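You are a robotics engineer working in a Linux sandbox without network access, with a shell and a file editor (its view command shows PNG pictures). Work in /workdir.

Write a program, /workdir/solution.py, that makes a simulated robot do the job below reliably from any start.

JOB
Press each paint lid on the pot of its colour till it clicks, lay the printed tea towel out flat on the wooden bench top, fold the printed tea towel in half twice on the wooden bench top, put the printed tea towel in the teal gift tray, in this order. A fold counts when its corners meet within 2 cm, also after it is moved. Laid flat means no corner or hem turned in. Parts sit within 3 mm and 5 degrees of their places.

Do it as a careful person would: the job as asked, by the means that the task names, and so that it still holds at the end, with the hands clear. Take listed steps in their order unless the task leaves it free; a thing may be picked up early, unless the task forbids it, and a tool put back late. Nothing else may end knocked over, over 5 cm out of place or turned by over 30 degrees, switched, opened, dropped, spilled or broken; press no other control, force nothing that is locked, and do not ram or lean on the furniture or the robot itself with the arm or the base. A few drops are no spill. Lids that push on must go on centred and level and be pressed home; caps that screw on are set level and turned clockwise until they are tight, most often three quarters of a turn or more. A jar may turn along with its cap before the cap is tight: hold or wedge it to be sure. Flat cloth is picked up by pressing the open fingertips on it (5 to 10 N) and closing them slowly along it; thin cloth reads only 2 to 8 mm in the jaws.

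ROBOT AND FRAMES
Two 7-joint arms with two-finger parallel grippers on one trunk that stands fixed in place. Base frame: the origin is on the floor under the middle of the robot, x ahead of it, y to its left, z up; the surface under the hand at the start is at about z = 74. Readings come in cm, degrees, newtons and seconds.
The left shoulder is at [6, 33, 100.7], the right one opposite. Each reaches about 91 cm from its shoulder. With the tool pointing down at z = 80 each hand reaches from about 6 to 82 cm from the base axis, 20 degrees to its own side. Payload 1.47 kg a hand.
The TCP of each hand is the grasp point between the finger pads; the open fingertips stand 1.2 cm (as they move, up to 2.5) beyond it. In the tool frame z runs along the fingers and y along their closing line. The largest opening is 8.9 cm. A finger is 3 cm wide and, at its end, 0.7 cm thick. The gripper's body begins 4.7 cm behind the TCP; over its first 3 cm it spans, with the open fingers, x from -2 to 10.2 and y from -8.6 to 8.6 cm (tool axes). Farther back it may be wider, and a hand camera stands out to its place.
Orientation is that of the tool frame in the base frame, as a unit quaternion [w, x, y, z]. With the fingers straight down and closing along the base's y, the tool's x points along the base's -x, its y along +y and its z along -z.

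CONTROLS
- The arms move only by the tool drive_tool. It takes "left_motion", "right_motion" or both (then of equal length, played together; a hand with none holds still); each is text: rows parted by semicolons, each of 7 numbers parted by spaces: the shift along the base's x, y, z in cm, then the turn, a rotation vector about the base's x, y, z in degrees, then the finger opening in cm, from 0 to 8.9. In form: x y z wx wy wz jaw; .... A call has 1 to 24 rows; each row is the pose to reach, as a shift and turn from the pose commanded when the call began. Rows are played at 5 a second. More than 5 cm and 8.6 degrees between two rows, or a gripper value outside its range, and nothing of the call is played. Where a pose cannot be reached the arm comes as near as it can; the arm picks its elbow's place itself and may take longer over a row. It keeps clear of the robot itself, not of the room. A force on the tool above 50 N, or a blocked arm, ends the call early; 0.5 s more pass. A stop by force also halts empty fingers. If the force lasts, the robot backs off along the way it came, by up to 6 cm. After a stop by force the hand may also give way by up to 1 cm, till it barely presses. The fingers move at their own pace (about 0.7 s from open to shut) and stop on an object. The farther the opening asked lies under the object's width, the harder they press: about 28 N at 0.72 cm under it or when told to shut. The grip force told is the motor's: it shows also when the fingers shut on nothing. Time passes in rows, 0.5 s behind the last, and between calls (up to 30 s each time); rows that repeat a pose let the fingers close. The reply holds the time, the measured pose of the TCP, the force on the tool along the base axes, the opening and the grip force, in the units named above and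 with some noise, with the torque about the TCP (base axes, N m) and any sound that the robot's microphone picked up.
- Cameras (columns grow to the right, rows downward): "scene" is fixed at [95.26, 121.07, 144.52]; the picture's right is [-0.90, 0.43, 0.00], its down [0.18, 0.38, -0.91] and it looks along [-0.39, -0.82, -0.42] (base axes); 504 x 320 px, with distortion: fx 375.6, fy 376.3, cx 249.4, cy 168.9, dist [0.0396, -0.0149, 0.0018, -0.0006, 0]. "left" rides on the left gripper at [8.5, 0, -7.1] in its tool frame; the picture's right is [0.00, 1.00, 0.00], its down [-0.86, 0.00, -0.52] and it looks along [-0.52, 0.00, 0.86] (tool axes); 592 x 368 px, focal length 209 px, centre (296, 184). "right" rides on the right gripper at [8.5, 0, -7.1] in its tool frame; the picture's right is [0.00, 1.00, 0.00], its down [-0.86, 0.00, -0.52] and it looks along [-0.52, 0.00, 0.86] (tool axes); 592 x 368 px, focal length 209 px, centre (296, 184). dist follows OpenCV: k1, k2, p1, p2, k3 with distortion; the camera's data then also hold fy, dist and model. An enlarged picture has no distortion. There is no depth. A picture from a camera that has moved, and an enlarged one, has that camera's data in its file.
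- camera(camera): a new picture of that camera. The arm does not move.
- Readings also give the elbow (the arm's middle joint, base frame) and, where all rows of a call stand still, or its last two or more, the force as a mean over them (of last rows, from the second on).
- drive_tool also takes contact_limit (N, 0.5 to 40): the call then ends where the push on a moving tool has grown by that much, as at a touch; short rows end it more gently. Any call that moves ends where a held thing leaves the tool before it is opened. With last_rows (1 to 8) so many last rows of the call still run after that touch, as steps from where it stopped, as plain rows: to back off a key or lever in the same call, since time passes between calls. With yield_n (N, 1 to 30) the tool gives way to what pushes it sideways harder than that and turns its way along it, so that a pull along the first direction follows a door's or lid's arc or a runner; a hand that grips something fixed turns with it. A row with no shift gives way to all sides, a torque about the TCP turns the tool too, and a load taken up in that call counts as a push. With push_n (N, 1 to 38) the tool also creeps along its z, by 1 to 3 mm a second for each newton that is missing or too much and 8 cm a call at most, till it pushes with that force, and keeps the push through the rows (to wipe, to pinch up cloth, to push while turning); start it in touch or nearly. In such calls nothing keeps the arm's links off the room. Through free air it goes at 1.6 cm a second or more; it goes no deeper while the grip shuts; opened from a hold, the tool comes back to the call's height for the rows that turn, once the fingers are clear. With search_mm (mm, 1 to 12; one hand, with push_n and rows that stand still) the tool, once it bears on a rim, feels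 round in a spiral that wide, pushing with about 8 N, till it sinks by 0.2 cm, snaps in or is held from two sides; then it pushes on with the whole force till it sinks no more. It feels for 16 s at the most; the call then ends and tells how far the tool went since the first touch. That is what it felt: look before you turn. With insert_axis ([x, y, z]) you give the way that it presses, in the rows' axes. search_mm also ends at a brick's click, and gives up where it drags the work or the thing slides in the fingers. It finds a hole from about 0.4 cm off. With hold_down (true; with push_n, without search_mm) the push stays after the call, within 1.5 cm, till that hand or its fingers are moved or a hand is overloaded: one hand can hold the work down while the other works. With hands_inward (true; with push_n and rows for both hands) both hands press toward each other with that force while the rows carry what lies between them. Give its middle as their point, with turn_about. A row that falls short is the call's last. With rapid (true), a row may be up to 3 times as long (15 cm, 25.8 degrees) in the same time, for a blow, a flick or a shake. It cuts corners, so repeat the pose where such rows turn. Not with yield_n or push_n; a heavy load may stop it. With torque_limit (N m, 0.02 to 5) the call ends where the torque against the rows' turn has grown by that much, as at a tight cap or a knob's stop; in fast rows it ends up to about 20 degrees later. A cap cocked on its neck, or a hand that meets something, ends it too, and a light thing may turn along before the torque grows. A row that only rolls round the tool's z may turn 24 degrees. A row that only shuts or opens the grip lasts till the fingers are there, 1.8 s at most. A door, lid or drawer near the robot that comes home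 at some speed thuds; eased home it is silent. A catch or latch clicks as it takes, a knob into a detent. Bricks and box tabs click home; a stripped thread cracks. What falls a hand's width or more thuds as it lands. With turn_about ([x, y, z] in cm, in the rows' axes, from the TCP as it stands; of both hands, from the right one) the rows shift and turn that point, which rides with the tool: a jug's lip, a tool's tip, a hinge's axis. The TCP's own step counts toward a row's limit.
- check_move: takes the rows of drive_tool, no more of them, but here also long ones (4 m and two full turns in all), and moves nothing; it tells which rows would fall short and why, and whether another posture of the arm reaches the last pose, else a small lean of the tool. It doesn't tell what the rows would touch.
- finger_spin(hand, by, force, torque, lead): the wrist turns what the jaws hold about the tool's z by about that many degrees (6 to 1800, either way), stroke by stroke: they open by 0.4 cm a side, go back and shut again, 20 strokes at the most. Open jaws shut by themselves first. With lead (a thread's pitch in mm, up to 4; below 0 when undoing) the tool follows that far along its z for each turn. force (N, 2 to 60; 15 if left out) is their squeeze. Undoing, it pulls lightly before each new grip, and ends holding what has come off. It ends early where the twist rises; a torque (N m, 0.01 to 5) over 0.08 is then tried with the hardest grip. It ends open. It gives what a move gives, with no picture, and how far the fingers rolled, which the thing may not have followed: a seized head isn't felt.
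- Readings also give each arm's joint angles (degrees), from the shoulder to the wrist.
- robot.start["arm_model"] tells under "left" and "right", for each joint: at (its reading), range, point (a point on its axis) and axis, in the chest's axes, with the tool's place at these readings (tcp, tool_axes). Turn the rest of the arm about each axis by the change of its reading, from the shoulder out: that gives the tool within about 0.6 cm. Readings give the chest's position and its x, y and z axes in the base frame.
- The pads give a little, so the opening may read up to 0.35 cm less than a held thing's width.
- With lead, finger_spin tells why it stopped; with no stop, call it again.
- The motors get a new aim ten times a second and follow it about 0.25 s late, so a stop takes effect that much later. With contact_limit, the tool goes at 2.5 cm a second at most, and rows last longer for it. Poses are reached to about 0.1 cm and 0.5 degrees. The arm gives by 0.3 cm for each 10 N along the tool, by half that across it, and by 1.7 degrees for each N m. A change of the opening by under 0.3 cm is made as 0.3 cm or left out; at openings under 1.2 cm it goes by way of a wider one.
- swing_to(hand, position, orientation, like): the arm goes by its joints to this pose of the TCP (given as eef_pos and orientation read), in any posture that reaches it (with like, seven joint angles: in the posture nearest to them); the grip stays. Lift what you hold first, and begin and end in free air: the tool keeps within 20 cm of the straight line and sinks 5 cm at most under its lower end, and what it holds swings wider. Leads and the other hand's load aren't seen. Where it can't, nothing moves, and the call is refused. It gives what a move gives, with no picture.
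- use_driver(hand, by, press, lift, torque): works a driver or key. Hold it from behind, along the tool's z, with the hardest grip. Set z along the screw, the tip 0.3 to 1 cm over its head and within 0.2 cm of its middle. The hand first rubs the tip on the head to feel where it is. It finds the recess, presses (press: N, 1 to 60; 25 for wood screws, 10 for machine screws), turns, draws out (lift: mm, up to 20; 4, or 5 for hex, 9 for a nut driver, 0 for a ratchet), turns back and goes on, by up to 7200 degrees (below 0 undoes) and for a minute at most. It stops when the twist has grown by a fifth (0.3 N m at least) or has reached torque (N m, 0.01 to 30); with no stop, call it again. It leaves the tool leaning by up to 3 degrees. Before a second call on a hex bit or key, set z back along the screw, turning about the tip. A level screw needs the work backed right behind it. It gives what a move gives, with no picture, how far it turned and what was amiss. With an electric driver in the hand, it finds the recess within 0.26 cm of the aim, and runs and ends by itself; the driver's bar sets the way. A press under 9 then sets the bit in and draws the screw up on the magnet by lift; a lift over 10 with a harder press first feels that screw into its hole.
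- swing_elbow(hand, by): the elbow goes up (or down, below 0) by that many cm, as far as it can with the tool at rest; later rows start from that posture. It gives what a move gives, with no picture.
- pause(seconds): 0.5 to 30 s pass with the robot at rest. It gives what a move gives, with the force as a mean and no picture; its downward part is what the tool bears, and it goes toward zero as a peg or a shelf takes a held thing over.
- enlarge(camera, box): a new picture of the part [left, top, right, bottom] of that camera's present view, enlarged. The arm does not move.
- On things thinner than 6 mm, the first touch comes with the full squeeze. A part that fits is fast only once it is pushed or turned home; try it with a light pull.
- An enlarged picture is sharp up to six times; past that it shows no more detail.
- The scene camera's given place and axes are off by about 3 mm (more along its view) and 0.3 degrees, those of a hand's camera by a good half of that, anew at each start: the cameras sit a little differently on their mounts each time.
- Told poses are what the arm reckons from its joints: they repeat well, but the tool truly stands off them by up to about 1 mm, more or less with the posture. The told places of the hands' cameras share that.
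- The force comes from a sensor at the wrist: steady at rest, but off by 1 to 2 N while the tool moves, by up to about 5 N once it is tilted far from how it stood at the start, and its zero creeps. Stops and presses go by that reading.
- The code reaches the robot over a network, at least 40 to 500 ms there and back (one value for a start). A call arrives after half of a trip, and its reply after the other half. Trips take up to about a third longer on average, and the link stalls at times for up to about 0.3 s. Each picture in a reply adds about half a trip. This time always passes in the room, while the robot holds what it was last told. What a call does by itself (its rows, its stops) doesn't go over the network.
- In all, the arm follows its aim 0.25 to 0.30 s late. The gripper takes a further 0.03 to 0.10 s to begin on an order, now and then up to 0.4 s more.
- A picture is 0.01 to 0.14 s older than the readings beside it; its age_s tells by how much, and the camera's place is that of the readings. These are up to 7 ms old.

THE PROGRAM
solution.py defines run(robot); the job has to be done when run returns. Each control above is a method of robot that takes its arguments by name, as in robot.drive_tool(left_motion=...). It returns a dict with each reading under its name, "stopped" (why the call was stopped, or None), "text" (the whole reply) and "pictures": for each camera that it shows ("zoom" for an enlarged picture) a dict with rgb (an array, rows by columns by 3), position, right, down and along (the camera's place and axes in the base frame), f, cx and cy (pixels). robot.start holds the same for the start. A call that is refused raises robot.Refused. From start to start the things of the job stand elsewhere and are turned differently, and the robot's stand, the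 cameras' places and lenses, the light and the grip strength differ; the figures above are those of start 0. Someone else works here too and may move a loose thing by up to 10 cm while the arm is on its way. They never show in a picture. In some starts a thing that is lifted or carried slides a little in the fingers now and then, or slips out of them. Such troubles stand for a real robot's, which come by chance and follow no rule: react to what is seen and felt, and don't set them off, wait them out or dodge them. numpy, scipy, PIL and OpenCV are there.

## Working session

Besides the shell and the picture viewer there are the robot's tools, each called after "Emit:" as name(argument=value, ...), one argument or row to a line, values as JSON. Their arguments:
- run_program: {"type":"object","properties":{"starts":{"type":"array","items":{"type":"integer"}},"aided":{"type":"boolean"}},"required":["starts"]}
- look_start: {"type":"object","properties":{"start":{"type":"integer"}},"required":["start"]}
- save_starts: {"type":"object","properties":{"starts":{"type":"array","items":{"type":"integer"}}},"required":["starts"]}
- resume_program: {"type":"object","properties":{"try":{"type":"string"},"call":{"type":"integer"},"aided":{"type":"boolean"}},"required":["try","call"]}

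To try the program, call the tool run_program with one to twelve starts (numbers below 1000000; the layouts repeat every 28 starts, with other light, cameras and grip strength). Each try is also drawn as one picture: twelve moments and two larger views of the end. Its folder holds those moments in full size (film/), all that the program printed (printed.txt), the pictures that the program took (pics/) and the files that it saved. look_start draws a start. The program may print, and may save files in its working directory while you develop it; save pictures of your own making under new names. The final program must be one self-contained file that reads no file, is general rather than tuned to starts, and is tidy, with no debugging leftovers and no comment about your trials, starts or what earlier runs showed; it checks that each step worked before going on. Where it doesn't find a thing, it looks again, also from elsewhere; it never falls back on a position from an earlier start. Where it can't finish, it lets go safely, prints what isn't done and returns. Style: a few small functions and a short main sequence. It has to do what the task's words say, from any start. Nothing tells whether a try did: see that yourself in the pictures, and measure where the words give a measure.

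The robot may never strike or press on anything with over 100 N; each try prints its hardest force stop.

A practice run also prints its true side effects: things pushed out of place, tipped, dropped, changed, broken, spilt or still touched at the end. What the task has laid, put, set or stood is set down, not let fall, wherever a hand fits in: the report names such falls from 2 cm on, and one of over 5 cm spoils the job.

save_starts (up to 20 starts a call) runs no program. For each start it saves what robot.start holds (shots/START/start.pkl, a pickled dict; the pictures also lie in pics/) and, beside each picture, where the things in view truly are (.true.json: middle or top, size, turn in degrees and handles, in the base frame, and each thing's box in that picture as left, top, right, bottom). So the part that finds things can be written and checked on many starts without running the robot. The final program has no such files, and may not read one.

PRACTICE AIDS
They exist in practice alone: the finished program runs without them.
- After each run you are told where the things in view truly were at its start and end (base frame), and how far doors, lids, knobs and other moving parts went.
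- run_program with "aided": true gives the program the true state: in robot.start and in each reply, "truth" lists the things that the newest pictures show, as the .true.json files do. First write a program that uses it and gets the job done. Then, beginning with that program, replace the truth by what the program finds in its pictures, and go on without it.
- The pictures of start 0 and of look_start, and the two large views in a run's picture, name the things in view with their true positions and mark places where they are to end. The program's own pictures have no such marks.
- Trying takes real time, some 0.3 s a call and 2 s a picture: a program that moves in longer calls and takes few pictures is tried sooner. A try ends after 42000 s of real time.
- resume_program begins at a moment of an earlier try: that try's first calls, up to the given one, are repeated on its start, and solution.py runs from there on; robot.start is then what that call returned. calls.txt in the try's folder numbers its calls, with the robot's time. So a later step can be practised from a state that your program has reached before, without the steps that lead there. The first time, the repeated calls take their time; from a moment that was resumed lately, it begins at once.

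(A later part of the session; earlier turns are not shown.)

Emit:
run_program(
  starts=[13],
  aided=true,
)

```text
start 13: the program ran to its end; ended at 22 s after 15 calls; force stops 0; side effects: none; picture: runs/036_start13/film.png
truly, at the start (base frame, cm): red paint lid middle [44.7, -54.9, 74.6], turned -45.0 degrees; yellow paint lid middle [22.2, -28.9, 74.6], turned -169.0 degrees; green paint lid middle [29.9, -46.0, 75.5], turned -41.0 degrees; blue paint lid middle [31.4, -27.4, 74.6], turned 94.0 degrees; orange paint lid middle [29.5, -53.0, 74.6], turned 85.0 degrees; black paint lid middle [32.6, -37.2, 75.5], turned -173.0 degrees; printed tea towel middle [63.6, 40.9, 76.0], its own corners [[66.8, 48.2, 74.1], [59.8, 46.0, 74.1], [64.6, 42.9, 74.8], [65.5, 47.3, 75.3]], 21% lying open; wooden bench top top [62.3, -2.8, 74.0], turned 90.0 degrees; towel tray top [36.1, 39.4, 74.4], turned -94.0 degrees; teal gift tray middle [36.1, 39.4, 75.7], turned -94.0 degrees; lid board middle [36.3, -39.8, 74.4], turned -90.0 degrees
truly, at the end (base frame, cm): yellow paint lid middle [22.2, -28.9, 74.6], turned -169.0 degrees; green paint lid middle [29.9, -46.0, 75.5], turned -41.0 degrees; blue paint lid middle [31.4, -27.4, 74.6], turned 94.0 degrees; black paint lid middle [32.6, -37.2, 75.5], turned -173.0 degrees; printed tea towel middle [63.6, 40.9, 76.0], its own corners [[66.8, 48.2, 74.1], [59.8, 46.0, 74.1], [64.6, 42.9, 74.8], [65.5, 47.3, 75.3]], 21% lying open; wooden bench top top [62.3, -2.8, 74.0], turned 90.0 degrees; towel tray top [36.1, 39.4, 74.4], turned -94.0 degrees; lid board middle [36.3, -39.8, 74.4], turned -90.0 degrees; paint set middle [55.3, -38.8, 76.1], turned -90.0 degrees
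```

```bash
cd /workdir && grep -E "LOAD|PRESS|torque|Error" runs/036_start13/log.txt | cut -c1-200
```

```text
LOAD [-0.2, -0.99, 0.21, 0.05] [-0.3, -0.8, 0.21, 0.05]
LOAD [2.3, 0.91, 0.29, -0.39] [6.3, 4.32, 0.28, -0.39]
LOAD [5.2, 3.72, 0.29, -0.72] [7.8, 4.0, 0.22, -0.56]
LOAD [6.4, 5.18, 0.23, -0.92] [8.6, 5.82, 0.17, -0.69]
LOAD [8.5, 1.0, 0.15, -1.08] [11.2, 1.57, 0.11, -0.79]
PRESS
left_ft_torque: [0.12, -0.23, 0.02]
right_ft_torque: [0.33, 0.22, 0.07]
LOAD [0.8, -2.29, -0.2, 0.05] [2.8, -2.08, -0.2, 0.05]
LOAD [5.4, -6.01, -0.08, -0.38] [8.0, -7.51, -0.08, -0.32]
LOAD [8.4, -2.06, 0.04, -0.67] [9.2, 1.8, 0.04, -0.53]
LOAD [9.2, -1.01, 0.08, -0.83] [12.0, -2.4, 0.03, -0.64]
PRESS
left_ft_torque: [0.19, -0.27, -0.03]
right_ft_torque: [0.13, 0.25, -0.01]
```

```bash
cd /workdir; ls; ls src; wc -l src/*.py
```

```text
pics
runs
shots
solution.py
src
src_012
src_013
src_019
src_021
src_022
src_025
src_027
src_028
src_029
src_030
src_034
start0
tmp
tools
base.py
cloth.py
clothsee.py
dev.py
devcloth.py
dry.py
e1.py
e10.py
e11.py
e12.py
e13.py
e14.py
e15.py
e16.py
e17.py
e18.py
e19.py
e2.py
e20.py
e21.py
e3.py
e4.py
e5.py
e6.py
e7.py
e8.py
e9.py
geom.py
lids.py
lidsee.py
   196 src/base.py
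   533 src/cloth.py
   130 src/clothsee.py
    61 src/dev.py
    31 src/devcloth.py
    89 src/dry.py
    17 src/e1.py
    57 src/e10.py
   115 src/e11.py
   114 src/e12.py
   119 src/e13.py
   152 src/e14.py
   121 src/e15.py
    10 src/e16.py
    19 src/e17.py
    35 src/e18.py
     9 src/e19.py
    18 src/e2.py
   114 src/e20.py
    12 src/e21.py
   132 src/e3.py
   167 src/e4.py
   107 src/e5.py
    22 src/e6.py
    26 src/e7.py
   289 src/e8.py
    31 src/e9.py
    58 src/geom.py
   163 src/lids.py
    92 src/lidsee.py
  3039 total
```

```bash
cd /workdir; cat src/cloth.py | head -420
```

```text
X, Y = np.eye(2)
FACING = {"left": 270.0, "right": 90.0}
CROSSWISE = {"left": 180.0, "right": 90.0}
BITES, GAP, HEM, INSET, LAYER = (3.0, 3.4, 3.8), 1.2, 2.1, 1.5, 0.13
LET_FALL = (1.3, 0, 0), (2, 0, 0), (2.7, 0, 0.1), (3.4, 0, 0.3), (3.4, 0, 0.8), (3.4, 0, 2), (3.4, 0, 3.2)
PAT_DOWN = (1.3, 0, 0), (2.3, 0, 0.5), (3.4, 0, 0.9), (3.4, 0, 0.9), (2.4, 1, 0.8), (1.4, 2, 0.2), (1.4, 2, 0), (1.4, 2, 1), (1.4, 2, 5.5)
Bite = collections.namedtuple("Bite", "xy out yaw")
Edge = collections.namedtuple("Edge", "way side layers left right")
Grip = collections.namedtuple("Grip", "yaw inset depth skew", defaults=(3.0, 0))
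LOOSE_EDGES = [Edge(way, -1, 1, Grip(270, inset), Grip(yaw, 2.5)) for way, yaw in ((90, 90), (22, 270)) for inset in (2.5, 4.5)]
SINGLE_EDGE = Edge(90, -1, 1, Grip(270, 1.9), Grip(90, 1.9))
DOUBLE_EDGE = Edge(0, -1, 2, Grip(270, 2.8, 2.0, 90), Grip(270, 2.8, 3.2))
FOURFOLD_EDGE = Edge(180, -1, 4, Grip(90, 2.8, 3.4, 30), Grip(90, 3.3, 2.2, 90))
SPINE = Edge(0, -1, 4, Grip(270, 3.2, 1.5, 90), Grip(90, 3.2, 1.5, 90))


def right_of(v):
    return vec(v[1], -v[0])


def way_of(ends):
    """The way from an edge's right end, which is given last, to its left one."""
    return unit(ends[0] - ends[1])


def raised(p, by):
    return p + vec(0, 0, by, 0, 0, 0)


def level_reach(hand, p, limit=63.8):
    """The pose, leaning as far as it takes to reach it, but so that both fingertips stay on one level."""
    way = toward(p[3]) * np.sign(toward(p[3]) @ (p[:2] - SHOULDER[hand][:2]))
    p = p.copy()
    for _ in range(15):
        if stretch(hand, p) > limit and way @ unit(p[:2] - SHOULDER[hand][:2]) > 0.3:
            p += vec(0, 0, 0.04, 0, *(2 * way))
    return reachable(hand, p, limit + 0.4)


def levelled(poses, limit=63.8):
    """The poses within reach; a right hand that stands before the left one leans along with it, so that the wrists keep apart."""
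    leaning = {h: level_reach(h, p, limit) for h, p in poses.items()}
    if len(poses) == 2 and poses["left"][0] > poses["right"][0] + 8:
        leaning["right"] = level_reach("right", poses["right"] + leaning["left"] - poses["left"], limit)
    return leaning


def abreast(middle, height, span, yaws=FACING, across=Y):
    """Poses for both hands; across points from the right one to the left one."""
    return {h: reachable(h, pose(middle + SIDE[h] * across * span / 2, TOP + height, yaws[h] + heading(across) - 90)) for h in HANDS}


def over(hand, xy, height, yaw=180.0):
    return {hand: reachable(hand, pose(xy, TOP + height, yaw))}


def apart(bot):
    return norm(bot.pose("left")[:3] - bot.pose("right")[:3])


def carry(bot, *stations, **options):
    """Takes the hands through the stations and makes sure that they got there."""
    stopped = bot.follow({h: [s[h] for s in stations] for h in stations[0]}, **options)["stopped"]
    if stopped or bot.misses(stations[-1]):
        raise Setback(stopped or "a hand fell short")


class Bench:
    """The bench's near edge, the tray, and the middle of the free lane to the right of it."""

    def __init__(self, bot):
        self.bot = bot
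        for xy in ((48, 25), (40, 40), (55, 30), (45, 15)):
            self.post = over("left", xy, 42)
            carry(bot, self.post, jaw=OPEN)
            pic = bot.look("left")
            if self.find_tray(pic):
                break
        else:
            raise Setback("the tray is not to be seen")
        self.post = over("left", (48, max(25, self.tray[1] + 2)), 42)
        self.lane = np.clip(0, self.tray[1] - 45, self.tray[1] - 39)
        scene = Scene(pic, TOP, ((10, self.lane - 5), (60, self.lane + 22)))
        self.edge = np.median(scene.xy[np.argmax(ndi.binary_opening(scene.wood, iterations=3) | scene.cloth, 0), 0, 0])
        self.area = vec(self.edge, self.lane - 27), vec(self.edge + 76, self.tray[1] + 24)

    def find_tray(self, *pics):
        """The tray is what shows teal both on the level of its rim and on that of its foot."""
        levels = [(Scene(pic, TOP), Scene(pic, TOP + TRAY_HEIGHT)) for pic in pics]
        teal = ndi.binary_opening(np.any([foot.teal & rim.teal for foot, rim in levels], 0), iterations=2)
        if not teal.any():
            return False
        middle, size, angle = cv2.minAreaRect(np.float32(levels[0][0].xy[largest(ndi.binary_dilation(teal, iterations=20), teal) & teal]))
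        log("TRAYSEEN", vec(*middle), vec(*size), angle, TRUTH.get("towel tray", {}).get("top"), TRUTH.get("towel tray", {}).get("yaw"))
        if abs(np.sort(size) - TRAY_SIZE).max() > 2.5:
            return False
        self.tray, self.tray_way = vec(*middle), toward(nearest_turn(angle + 90 * (size[1] > size[0]), 90, 180))
        return True

    def free(self, xy, margin):
        """Whether these places keep that far from the bench's edge and the tray's walls."""
        beyond_wall = (abs((xy - self.tray) @ np.array([right_of(self.tray_way), self.tray_way]).T) - TRAY_SIZE / 2).max(-1)
        return (abs(beyond_wall) > margin) & (xy > self.area[0] + margin - (2.5, 0)).all(-1)

    def has_room(self, bite, opening):
        middle, half = bite.xy + bite.out * opening / 2, toward(bite.yaw + 90) * (opening / 2 + 0.3)
        return self.free(np.linspace(middle - half, middle + half), 1.9).all()

    def see(self, hand, around=None, radius=9, height=0.2):
        if around is None:
            return Scene(self.bot.look(hand), TOP + height, self.area)
        return Scene(self.bot.look(hand), TOP + height, (np.maximum(around - radius, self.area[0]), around + radius), 0.1 if radius < 15 else 0.2)

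    def overview(self):
        carry(self.bot, self.post | over("right", (self.edge + 27, self.lane - 6.5), 38, 90), jaw=OPEN)
        self.bot.relax("right")
        self.find_tray(self.bot.look("left"))
        return self.see("right")

    def close_view(self, xy):
        carry(self.bot, self.post | over("right", xy, 22), jaw=OPEN)
        self.find_tray(self.bot.look("left"))
        scene = self.see("right", height=0.5)
        log("FOLDED", vec(*cv2.minAreaRect(np.float32(scene.points()))[1]), scene.area(), TW())
        return scene

    def ends_below(self, guesses, side, height, radius=9):
        """Each hand's close view of its end of an edge."""
        return np.array([self.see(h, guesses[i], radius, height).ends(way_of(guesses), side)[i] for i, h in enumerate(HANDS)])


def above(bites, height):
    return levelled({h: pose(bite.xy, TOP + height, bite.yaw) for h, bite in bites.items()})


def finger_loads(bot, hand, unloaded, spread):
    """The sum of the forces on the two fingertips, and by how much the outer one bears more."""
    force, torque = np.split(bot.wrench(hand) - unloaded, 2)
    torque = 100 * torque - np.cross(TIP * pointing(bot.pose(hand)), force)
    return force[2], 2 * torque[:2] @ right_of(spread) / (spread @ spread)


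def stroke(bot, bites, jaws, thickness, base, force, heights=(8, 3.5, 1.5), balanced=False):
    """One fingertip holds the cloth down at the bite, while the other one, farther out and that much lower, goes through these openings."""
    def touching(h, jaw):
        height = bases[h] + drops[h] * (1 - min(jaw, 3) / 6)
        return pose(bites[h].xy + bites[h].out * jaw / 2, TOP + height, bites[h].yaw, -bites[h].out * np.degrees(drops[h] / max(jaw, 3)))

    def at(jaw):
        return {h: advance(touching(h, jaw) + leans[h], TIP - tip_length(jaw)) for h in bites}

    bases, drops = dict.fromkeys(bites, base + 0.05), dict.fromkeys(bites, thickness)
    hardest = {h: max((raised(touching(h, jaw), 2) for jaw in jaws), key=lambda p: stretch(h, p)) for h in bites}
    leans = {h: p - hardest[h] for h, p in levelled(hardest).items()}
    carry(bot, *({h: reachable(h, raised(p, z), 64.2) for h, p in at(jaws[0]).items()} for z in heights), jaw=jaws[0])
    unloaded, now = {h: bot.wrench(h) for h in bites}, at(jaws[0])
    carry(bot, now, step=0.4)
    for _ in range(6):
        loads = {h: finger_loads(bot, h, unloaded[h], bite.out * (jaws[0] + 0.7)) for h, bite in bites.items()}
        log("LOAD", *[vec(*loads[h], drops[h], bases[h]) for h in bites])
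        if all(press > 0.6 * force - 2.7 and (not balanced or press - abs(excess - 1) > 0.55 * force) for press, excess in loads.values()):
            break
        for h, (press, excess) in loads.items():
            tilt = 0.12 * np.clip((1 - excess) / max(press, 3), -1, 1) * balanced
            drops[h] += tilt
            bases[h] += np.clip((press - force) / 33, -force / 30, 0.6) - tilt / 2
        bot.play({h: [[*motion(now[h], p), jaws[0]]] for h, p in at(jaws[0]).items()})
        now = at(jaws[0])
    log("PRESS")
    if max(loads.values())[0] > 35:
        raise Setback("the fingers stand on something")
    bot.play({h: [[*motion(now[h], at(jaw)[h]), jaw] for jaw in jaws] for h in bites})


def pinch(bot, bench, bites, opening, thickness, base=0.0, force=7):
    """Ploughs the cloth up against the inner fingertip and lifts it. Returns whether the fingers hold any."""
    if not all(bench.has_room(bite, opening) for bite in bites.values()):
        raise Setback("no room for the fingers")
    stroke(bot, bites, (*np.arange(opening, 1.3, -0.5), 0), thickness, base, force)
    bot.follow({h: [p] for h, p in above(bites, 2.7 + thickness).items()}, step=1.5)
    return all(0.15 < bot.width(h) < 2.5 for h in bites)


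def release(bot, outs, steps):
    """Opens outward only, so that the hem between the fingers falls that way; steps give opening, advance and rise."""
    rows = {}
    for h, out in outs.items():
        way, back = rotation(bot.pose(h)).apply([[0, 1, 0], [0, 0, -1]])
        way, back = way * np.sign(way[:2] @ out), back if back[0] < 0 else vec(0, 0, 1)
        rows[h] = [[*(way * jaw / 2 + vec(*out, 0) * ahead + back * max(rise, -way[2] * jaw)), 0, 0, 0, jaw] for jaw, ahead, rise in steps]
    bot.play(rows)


def grip_spots(bench, scene, hand):
    points = scene.xy[ndi.distance_transform_edt(scene.cloth) * scene.cell > 2.6]
    return points[bench.free(points, 5.2) & (abs(norm(points - SHOULDER[hand][:2]) - 49) < 29) & (SIDE[hand] * (points[:, 1] - bench.lane) > -20)]


def take_anywhere(bot, bench, scene, hand, away_from):
    """Pinches the top layer as far from that point as the hand can."""
    spots = grip_spots(bench, scene, hand)
    if not len(spots):
        raise Setback("the towel is out of reach")
    spot = spots[np.argmax(norm(spots - away_from))]
    yaw = heading(spot - SHOULDER[hand][:2]) + 180
    if stretch(hand, pose(spot, TOP + 3)) < 63.8:
        yaw = nearest_turn(heading(spot - away_from) + 90, 180, 180)
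    out = toward(nearest_turn(yaw + 90, heading(spot - scene.points().mean(0)), 180))
    for opening, *touch in ((4.0, 0, 0.3, 7), (6.0, 0.25, 0, 12)):
        if pinch(bot, bench, {hand: Bite(spot - out * opening / 2, out, yaw)}, opening, *touch):
            return
    raise Setback("the fingers did not get the towel")


def take_corner(bot, bench, hand, corner, depth, yaw):
    bite = Bite(corner.xy + corner.short * INSET + corner.long * depth, -corner.long, nearest_turn(heading(corner.short), yaw, 180))
    held = bench.has_room(bite, depth + GAP) and pinch(bot, bench, {hand: bite}, depth + GAP, LAYER)
    zoom(bot, [hand], "corner")
    return held


def drop_end(bot, hand):
    carry(bot, over(hand, bot.pose(hand), 2.5, bot.pose(hand)[3]), step=3)
    bot.play({hand: [[0, 0, rise, 0, 0, 0, 3.5] for rise in (0, 3, 7)]})


def fetch(bot, bench):
    """The left hand brings the towel into the lane. Returns the right hand's view of it and where it was let go."""
    for offset in (8, -12, 24):
        carry(bot, over("left", bench.tray + (15, offset), 30, 270) | over("right", (bench.edge + 22, bench.lane - 32), 30, 90))
        scene = bench.see("left", height=2)
        if len(grip_spots(bench, scene, "left")):
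            break
    take_anywhere(bot, bench, scene, "left", scene.points().mean(0) + (10, 10))
    end = vec(bench.edge + 50, bench.lane + 22)
    carry(bot, over("left", bot.pose("left")[:2] - (4, 4), 36), over("left", (bench.edge + 5, bench.lane + 2), 46))
    carry(bot, over("left", end, 8), step=3.5)
    drop_end(bot, "left")
    carry(bot, bench.post | over("right", (bench.edge + 20, bench.lane + 3), 23, 90), jaw=OPEN)
    bot.relax("right")
    scene = bench.see("right")
    log("FETCHED", TW())
    return scene, end


def trail(bot, bench, scene, away_from):
    """The right hand drags the towel up over the bench's edge, so that a corner comes last. Returns how far it went."""
    start, end = vec(bench.edge - 5, min(bench.lane + 10, 0)), vec(bench.edge + 57, bench.lane - 13)
    take_anywhere(bot, bench, scene, "right", away_from)
    carry(bot, over("right", bot.pose("right"), 15), over("right", (bench.edge + 13, bench.lane), 50), over("right", start, 58))
    carry(bot, over("right", start, 44), over("right", (start + end) / 2, 20), over("right", end, 8), over("right", end - (17, 9), 17), step=4.2)
    bot.relax("right")
    return start, end


def take_tip(bot, bench, start, end):
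    """The left hand takes the trailing corner, if that is far enough from the right one."""
    for depth in BITES:
        carry(bot, over("left", start + (17, 0), 23, 270), jaw=OPEN)
        scene = bench.see("left", start + (17, -7), 22)
        if scene.area() < 10:
            return False
        tip = scene.farthest(start - end)
        inward = unit(scene.points()[norm(scene.points() - tip) < 8].mean(0) - tip)
        seen = [c for c in scene.corners() if norm(c.xy - tip) < 4]
        log("TIP", depth, norm(tip - end), [(np.round(c.xy, 1).tolist(), round(c.flaw, 2)) for c in scene.corners(1)], bot.width("right"), DIST(bot.pose("right")), DIST(vec(*tip, TOP)))
        if norm(tip - end) < 42:
            return False
        if take_corner(bot, bench, "left", seen[0] if seen else Corner(tip - right_of(inward) * INSET, inward, right_of(inward), 1), depth, 240):
            return True
    return False


def take_diagonal(bot, bench, scene):
    scene, end = (scene, scene.points().mean(0)) if len(grip_spots(bench, scene, "right")) else fetch(bot, bench)
    for _ in range(4):
        start, end = trail(bot, bench, scene, end)
        if take_tip(bot, bench, start, end):
            return
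        carry(bot, bench.post | over("right", end - (10, 0), 6), jaw={"left": OPEN})
        drop_end(bot, "right")
        scene = bench.overview()
    raise Setback("no two opposite corners found")


def take_ear(bot, bench):
    """Laid down by its diagonal the towel shows its other corners; the right hand changes to the one next to the left hand."""
    span, y, near = apart(bot), bench.lane - 3, max(bench.edge + 6, 29)
    carry(bot, abreast(vec(near + 22, y), 33, span, CROSSWISE))
    carry(bot, *(abreast(vec(near + x, y), z, span, CROSSWISE) for x, z in ((33, 32), (6, 7), (0, 4.5))), step=4)
    bot.play({"right": [[0, 0, rise, 0, 0, 0, 3.5] for rise in (0, 3, 7)]})
    hold = bot.pose("left")[:2]
    for depth in BITES:
        carry(bot, over("right", hold + (24, -19), 24, 90), jaw=OPEN)
        scene = bench.see("right", hold + (28, -12), 22)
        points = scene.points()
        ear = points[np.argmax(points @ toward(25) - 3 * (norm(points - hold) - SHORT).clip(0))]
        short = unit(hold - ear)
        log("EARS", ear, norm(hold - ear), [(np.round(c.xy, 1).tolist(), round(c.flaw, 2), round(heading(c.short) - heading(short))) for c in scene.corners(1)], DIST(bot.pose("left")), DIST(vec(*ear, TOP)))
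        if norm(ear - hold) < 21:
            break
        seen = [c for c in scene.corners() if norm(c.xy - ear) < 6 and c.short @ short > 0.6]
        if take_corner(bot, bench, "right", seen[0] if seen else Corner(ear, -right_of(short), short, 1), depth, 160):
            return
    raise Setback("the fingers did not get the corner")


def pull_taut(bot, bench, yaws, limit):
    """Returns the span at which the held edge is taut, and how it twists the left hand."""
    middle, span = vec(bench.edge + 14, bench.lane + 2), np.clip(apart(bot), 23, 26)
    carry(bot, abreast(middle, 27, span, yaws))
    slack, twist = bot.force("left")[1], bot.state["left_ft_torque"][2]
    while span < limit and slack - bot.force("left")[1] < 4:
        span += 2.5 if span < 27 else 1.2
        carry(bot, abreast(middle, 27, span, yaws))
    log("NOTE U%.1f/%.1f/%.2f" % (span, slack - bot.force("left")[1], bot.state["left_ft_torque"][2] - twist))
    return min(span, limit, SHORT - 2 * INSET), bot.state["left_ft_torque"][2] - twist


class Hold:
    """The way both hands hold an edge of the towel, and where they have to be for any other place of it."""

    def __init__(self, edge, ends, deeper=0.0):
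        self.edge, self.ends, self.deeper = edge, ends, deeper
        self.length = norm(ends[0] - ends[1])
        self.bites = self.bites_for(ends.mean(0), way_of(ends), edge.side)

    def bites_for(self, middle, across, side):
        """Side is 1 or -1 for an edge that lies facing to the right or left of its way, and 0 for one that the towel hangs from."""
        bites, turn = {}, nearest_turn(heading(across), self.edge.way) - 90
        for h, grip in zip(HANDS, self.edge[-2:]):
            ways = np.array([side * right_of(across), SIDE[h] * across])
            out = toward(grip.skew) @ ways
            xy = middle + (-grip.depth, self.length / 2 - grip.inset) @ ways - out * self.deeper
            bites[h] = Bite(xy, out, grip.yaw + turn + side * SIDE[h] * grip.skew)
        return bites

    def poses(self, middle, across, side, height):
        return {h: reachable(h, pose(bite.xy, TOP + height, bite.yaw), 62.2) for h, bite in self.bites_for(middle, across, side).items()}

    def lifted(self, back, height, flat=1):
        across = way_of(self.ends)
        return self.poses(self.ends.mean(0) - self.edge.side * right_of(across) * back, across, self.edge.side * flat, height)

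    def possible(self, bench):
        return (way_of(self.ends) @ toward(self.edge.way) > 0.85 and 16.5 < norm(self.bites["left"].xy - self.bites["right"].xy) < SHORT
                and all(bench.has_room(bite, BITES[0] + GAP) and 22.5 < norm(bite.xy - SHOULDER[h][:2]) < 77 for h, bite in self.bites.items()))


def close_on(bot, bench, hold):
    """Returns whether all layers came up with the fingers."""
    thickness, force = {1: (LAYER, 7), 2: (0.21, 13), 4: (0.42, 13)}[hold.edge.layers]
    opening = max(toward(grip.skew) @ (grip.depth, grip.inset) for grip in hold.edge[-2:]) + hold.deeper + GAP
    stroke(bot, hold.bites, (*np.arange(opening, 1.3, -0.5), 0), thickness, 0, force, (5.5, 3, 1.5), hold.edge.layers > 1)
    if hold.edge.layers == 1:
        carry(bot, above(hold.bites, 2.8), step=1.5)
        return min(map(bot.width, HANDS)) > 0.15
    far = np.argmax(hold.ends[:, 0])
    zoom(bot, [HANDS[far]], "shut")
    log("SHUT", bot.pose(HANDS[far])[:3], TW())
    if hold.edge == SPINE:
        carry(bot, hold.lifted(0, 2.5), hold.lifted(-1, 6.5), step=2)
        return min(map(bot.width, HANDS)) > 0.15
    carry(bot, hold.lifted(0, 2.5), hold.lifted(7, 6.5, 0.45 if hold.edge.layers == 2 else 1), step=2)
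    behind = bench.see(HANDS[far], hold.ends[far], 12).cover(hold.ends[far] - 2 * X, 4)
    log("BEHIND", behind)
    return min(map(bot.width, HANDS)) > 0.15 and behind < 0.06


def take_edge(bot, bench, scene, edge):
    """Lifts all layers of the edge by its two ends."""
    hold = Hold(edge, scene.ends(scene.axis(toward(edge.way)), edge.side))
    for deeper in (0, 0.4, 0.8):
        if edge.way == 180:
            carry(bot, *(above(hold.bites, 7) | {"right": above(hold.bites, z)["right"]} for z in (20, 11)), jaw=OPEN)
        else:
            carry(bot, above(hold.bites, 10), jaw=OPEN)
        hold = Hold(edge, bench.ends_below(hold.ends, edge.side, 0.4 if edge.layers == 1 else 1.1), deeper)
        log("ENDS", edge.layers, deeper, *hold.ends, TW())
        if not hold.possible(bench):
            raise Setback("the edge is out of shape")
        held = close_on(bot, bench, hold)
        zoom(bot, HANDS, "edge")
        log("HELD", held, *[bot.width(h) for h in HANDS], *[bot.pose(h)[:3] for h in HANDS], TW())
        if held:
            return hold
        carry(bot, hold.lifted(-0.3, 2), hold.lifted(-0.5, 0.3 + 0.1 * edge.layers), step=1.5)
        release(bot, {h: bite.out for h, bite in hold.bites.items()}, LET_FALL)
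    raise Setback("the fingers did not get the whole edge")


def set_down(bot, goal, out):
    carry(bot, *({h: p + vec(*(-back * out), rise, 0, 0, 0) for h, p in goal.items()} for back, rise in ((2, 3), (0, 1.2), (0, 0.4), (0, 0))), step=2.5)


def comb_out(bot, bench, yaws, span):
    """Hangs the towel in front of the bench, draws it up over the edge and lays it down at full length."""
    length, tail = LONG - HEM, vec(max(bench.edge + 4, 27), bench.lane)
    too_far = norm(tail + (LONG, span / 2) - SHOULDER["left"][:2]) - 80
    tail[1] += np.clip(too_far, 0, 2)
    way = toward(np.clip(1.5 * (too_far - 4), 0, 4.5))
    grip = span, yaws, -right_of(way)
    front, end = tail - way * (tail[0] - bench.edge + 5), tail + way * length
    carry(bot, abreast(front + (15, 2), 30, span - 1, {h: (bot.pose(h)[3] + yaws[h]) / 2 for h in HANDS}), abreast(front, LONG + 2, *grip))
    carry(bot, *(abreast(xy, z, *grip) for xy, z in ((front, LONG - 10), (front + 31 * way, 7), (end - 6 * way, 4))), step=3.8)
    set_down(bot, {h: p - vec(*(2.7 * way), 0, 0, 0, 0) for h, p in abreast(end + 2.7 * way, 0.85, *grip).items()}, way)
    release(bot, dict.fromkeys(HANDS, way), PAT_DOWN)
    log("COMBED", tail, TW())


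def loose_edge(bench, scene):
    """A short edge that the hands can take, with an end that the print shows to be a corner."""
    for edge in LOOSE_EDGES if scene.area() > 0.62 * LONG * SHORT else ():
        across = scene.axis(toward(edge.way))
        ends = scene.ends(across)
        known = any(norm(c.xy - end) < 3 and abs(c.short @ across) > 0.8 for c in scene.corners(0.6) for end in ends)
        if known and Hold(edge, ends).possible(bench):
            return edge
```

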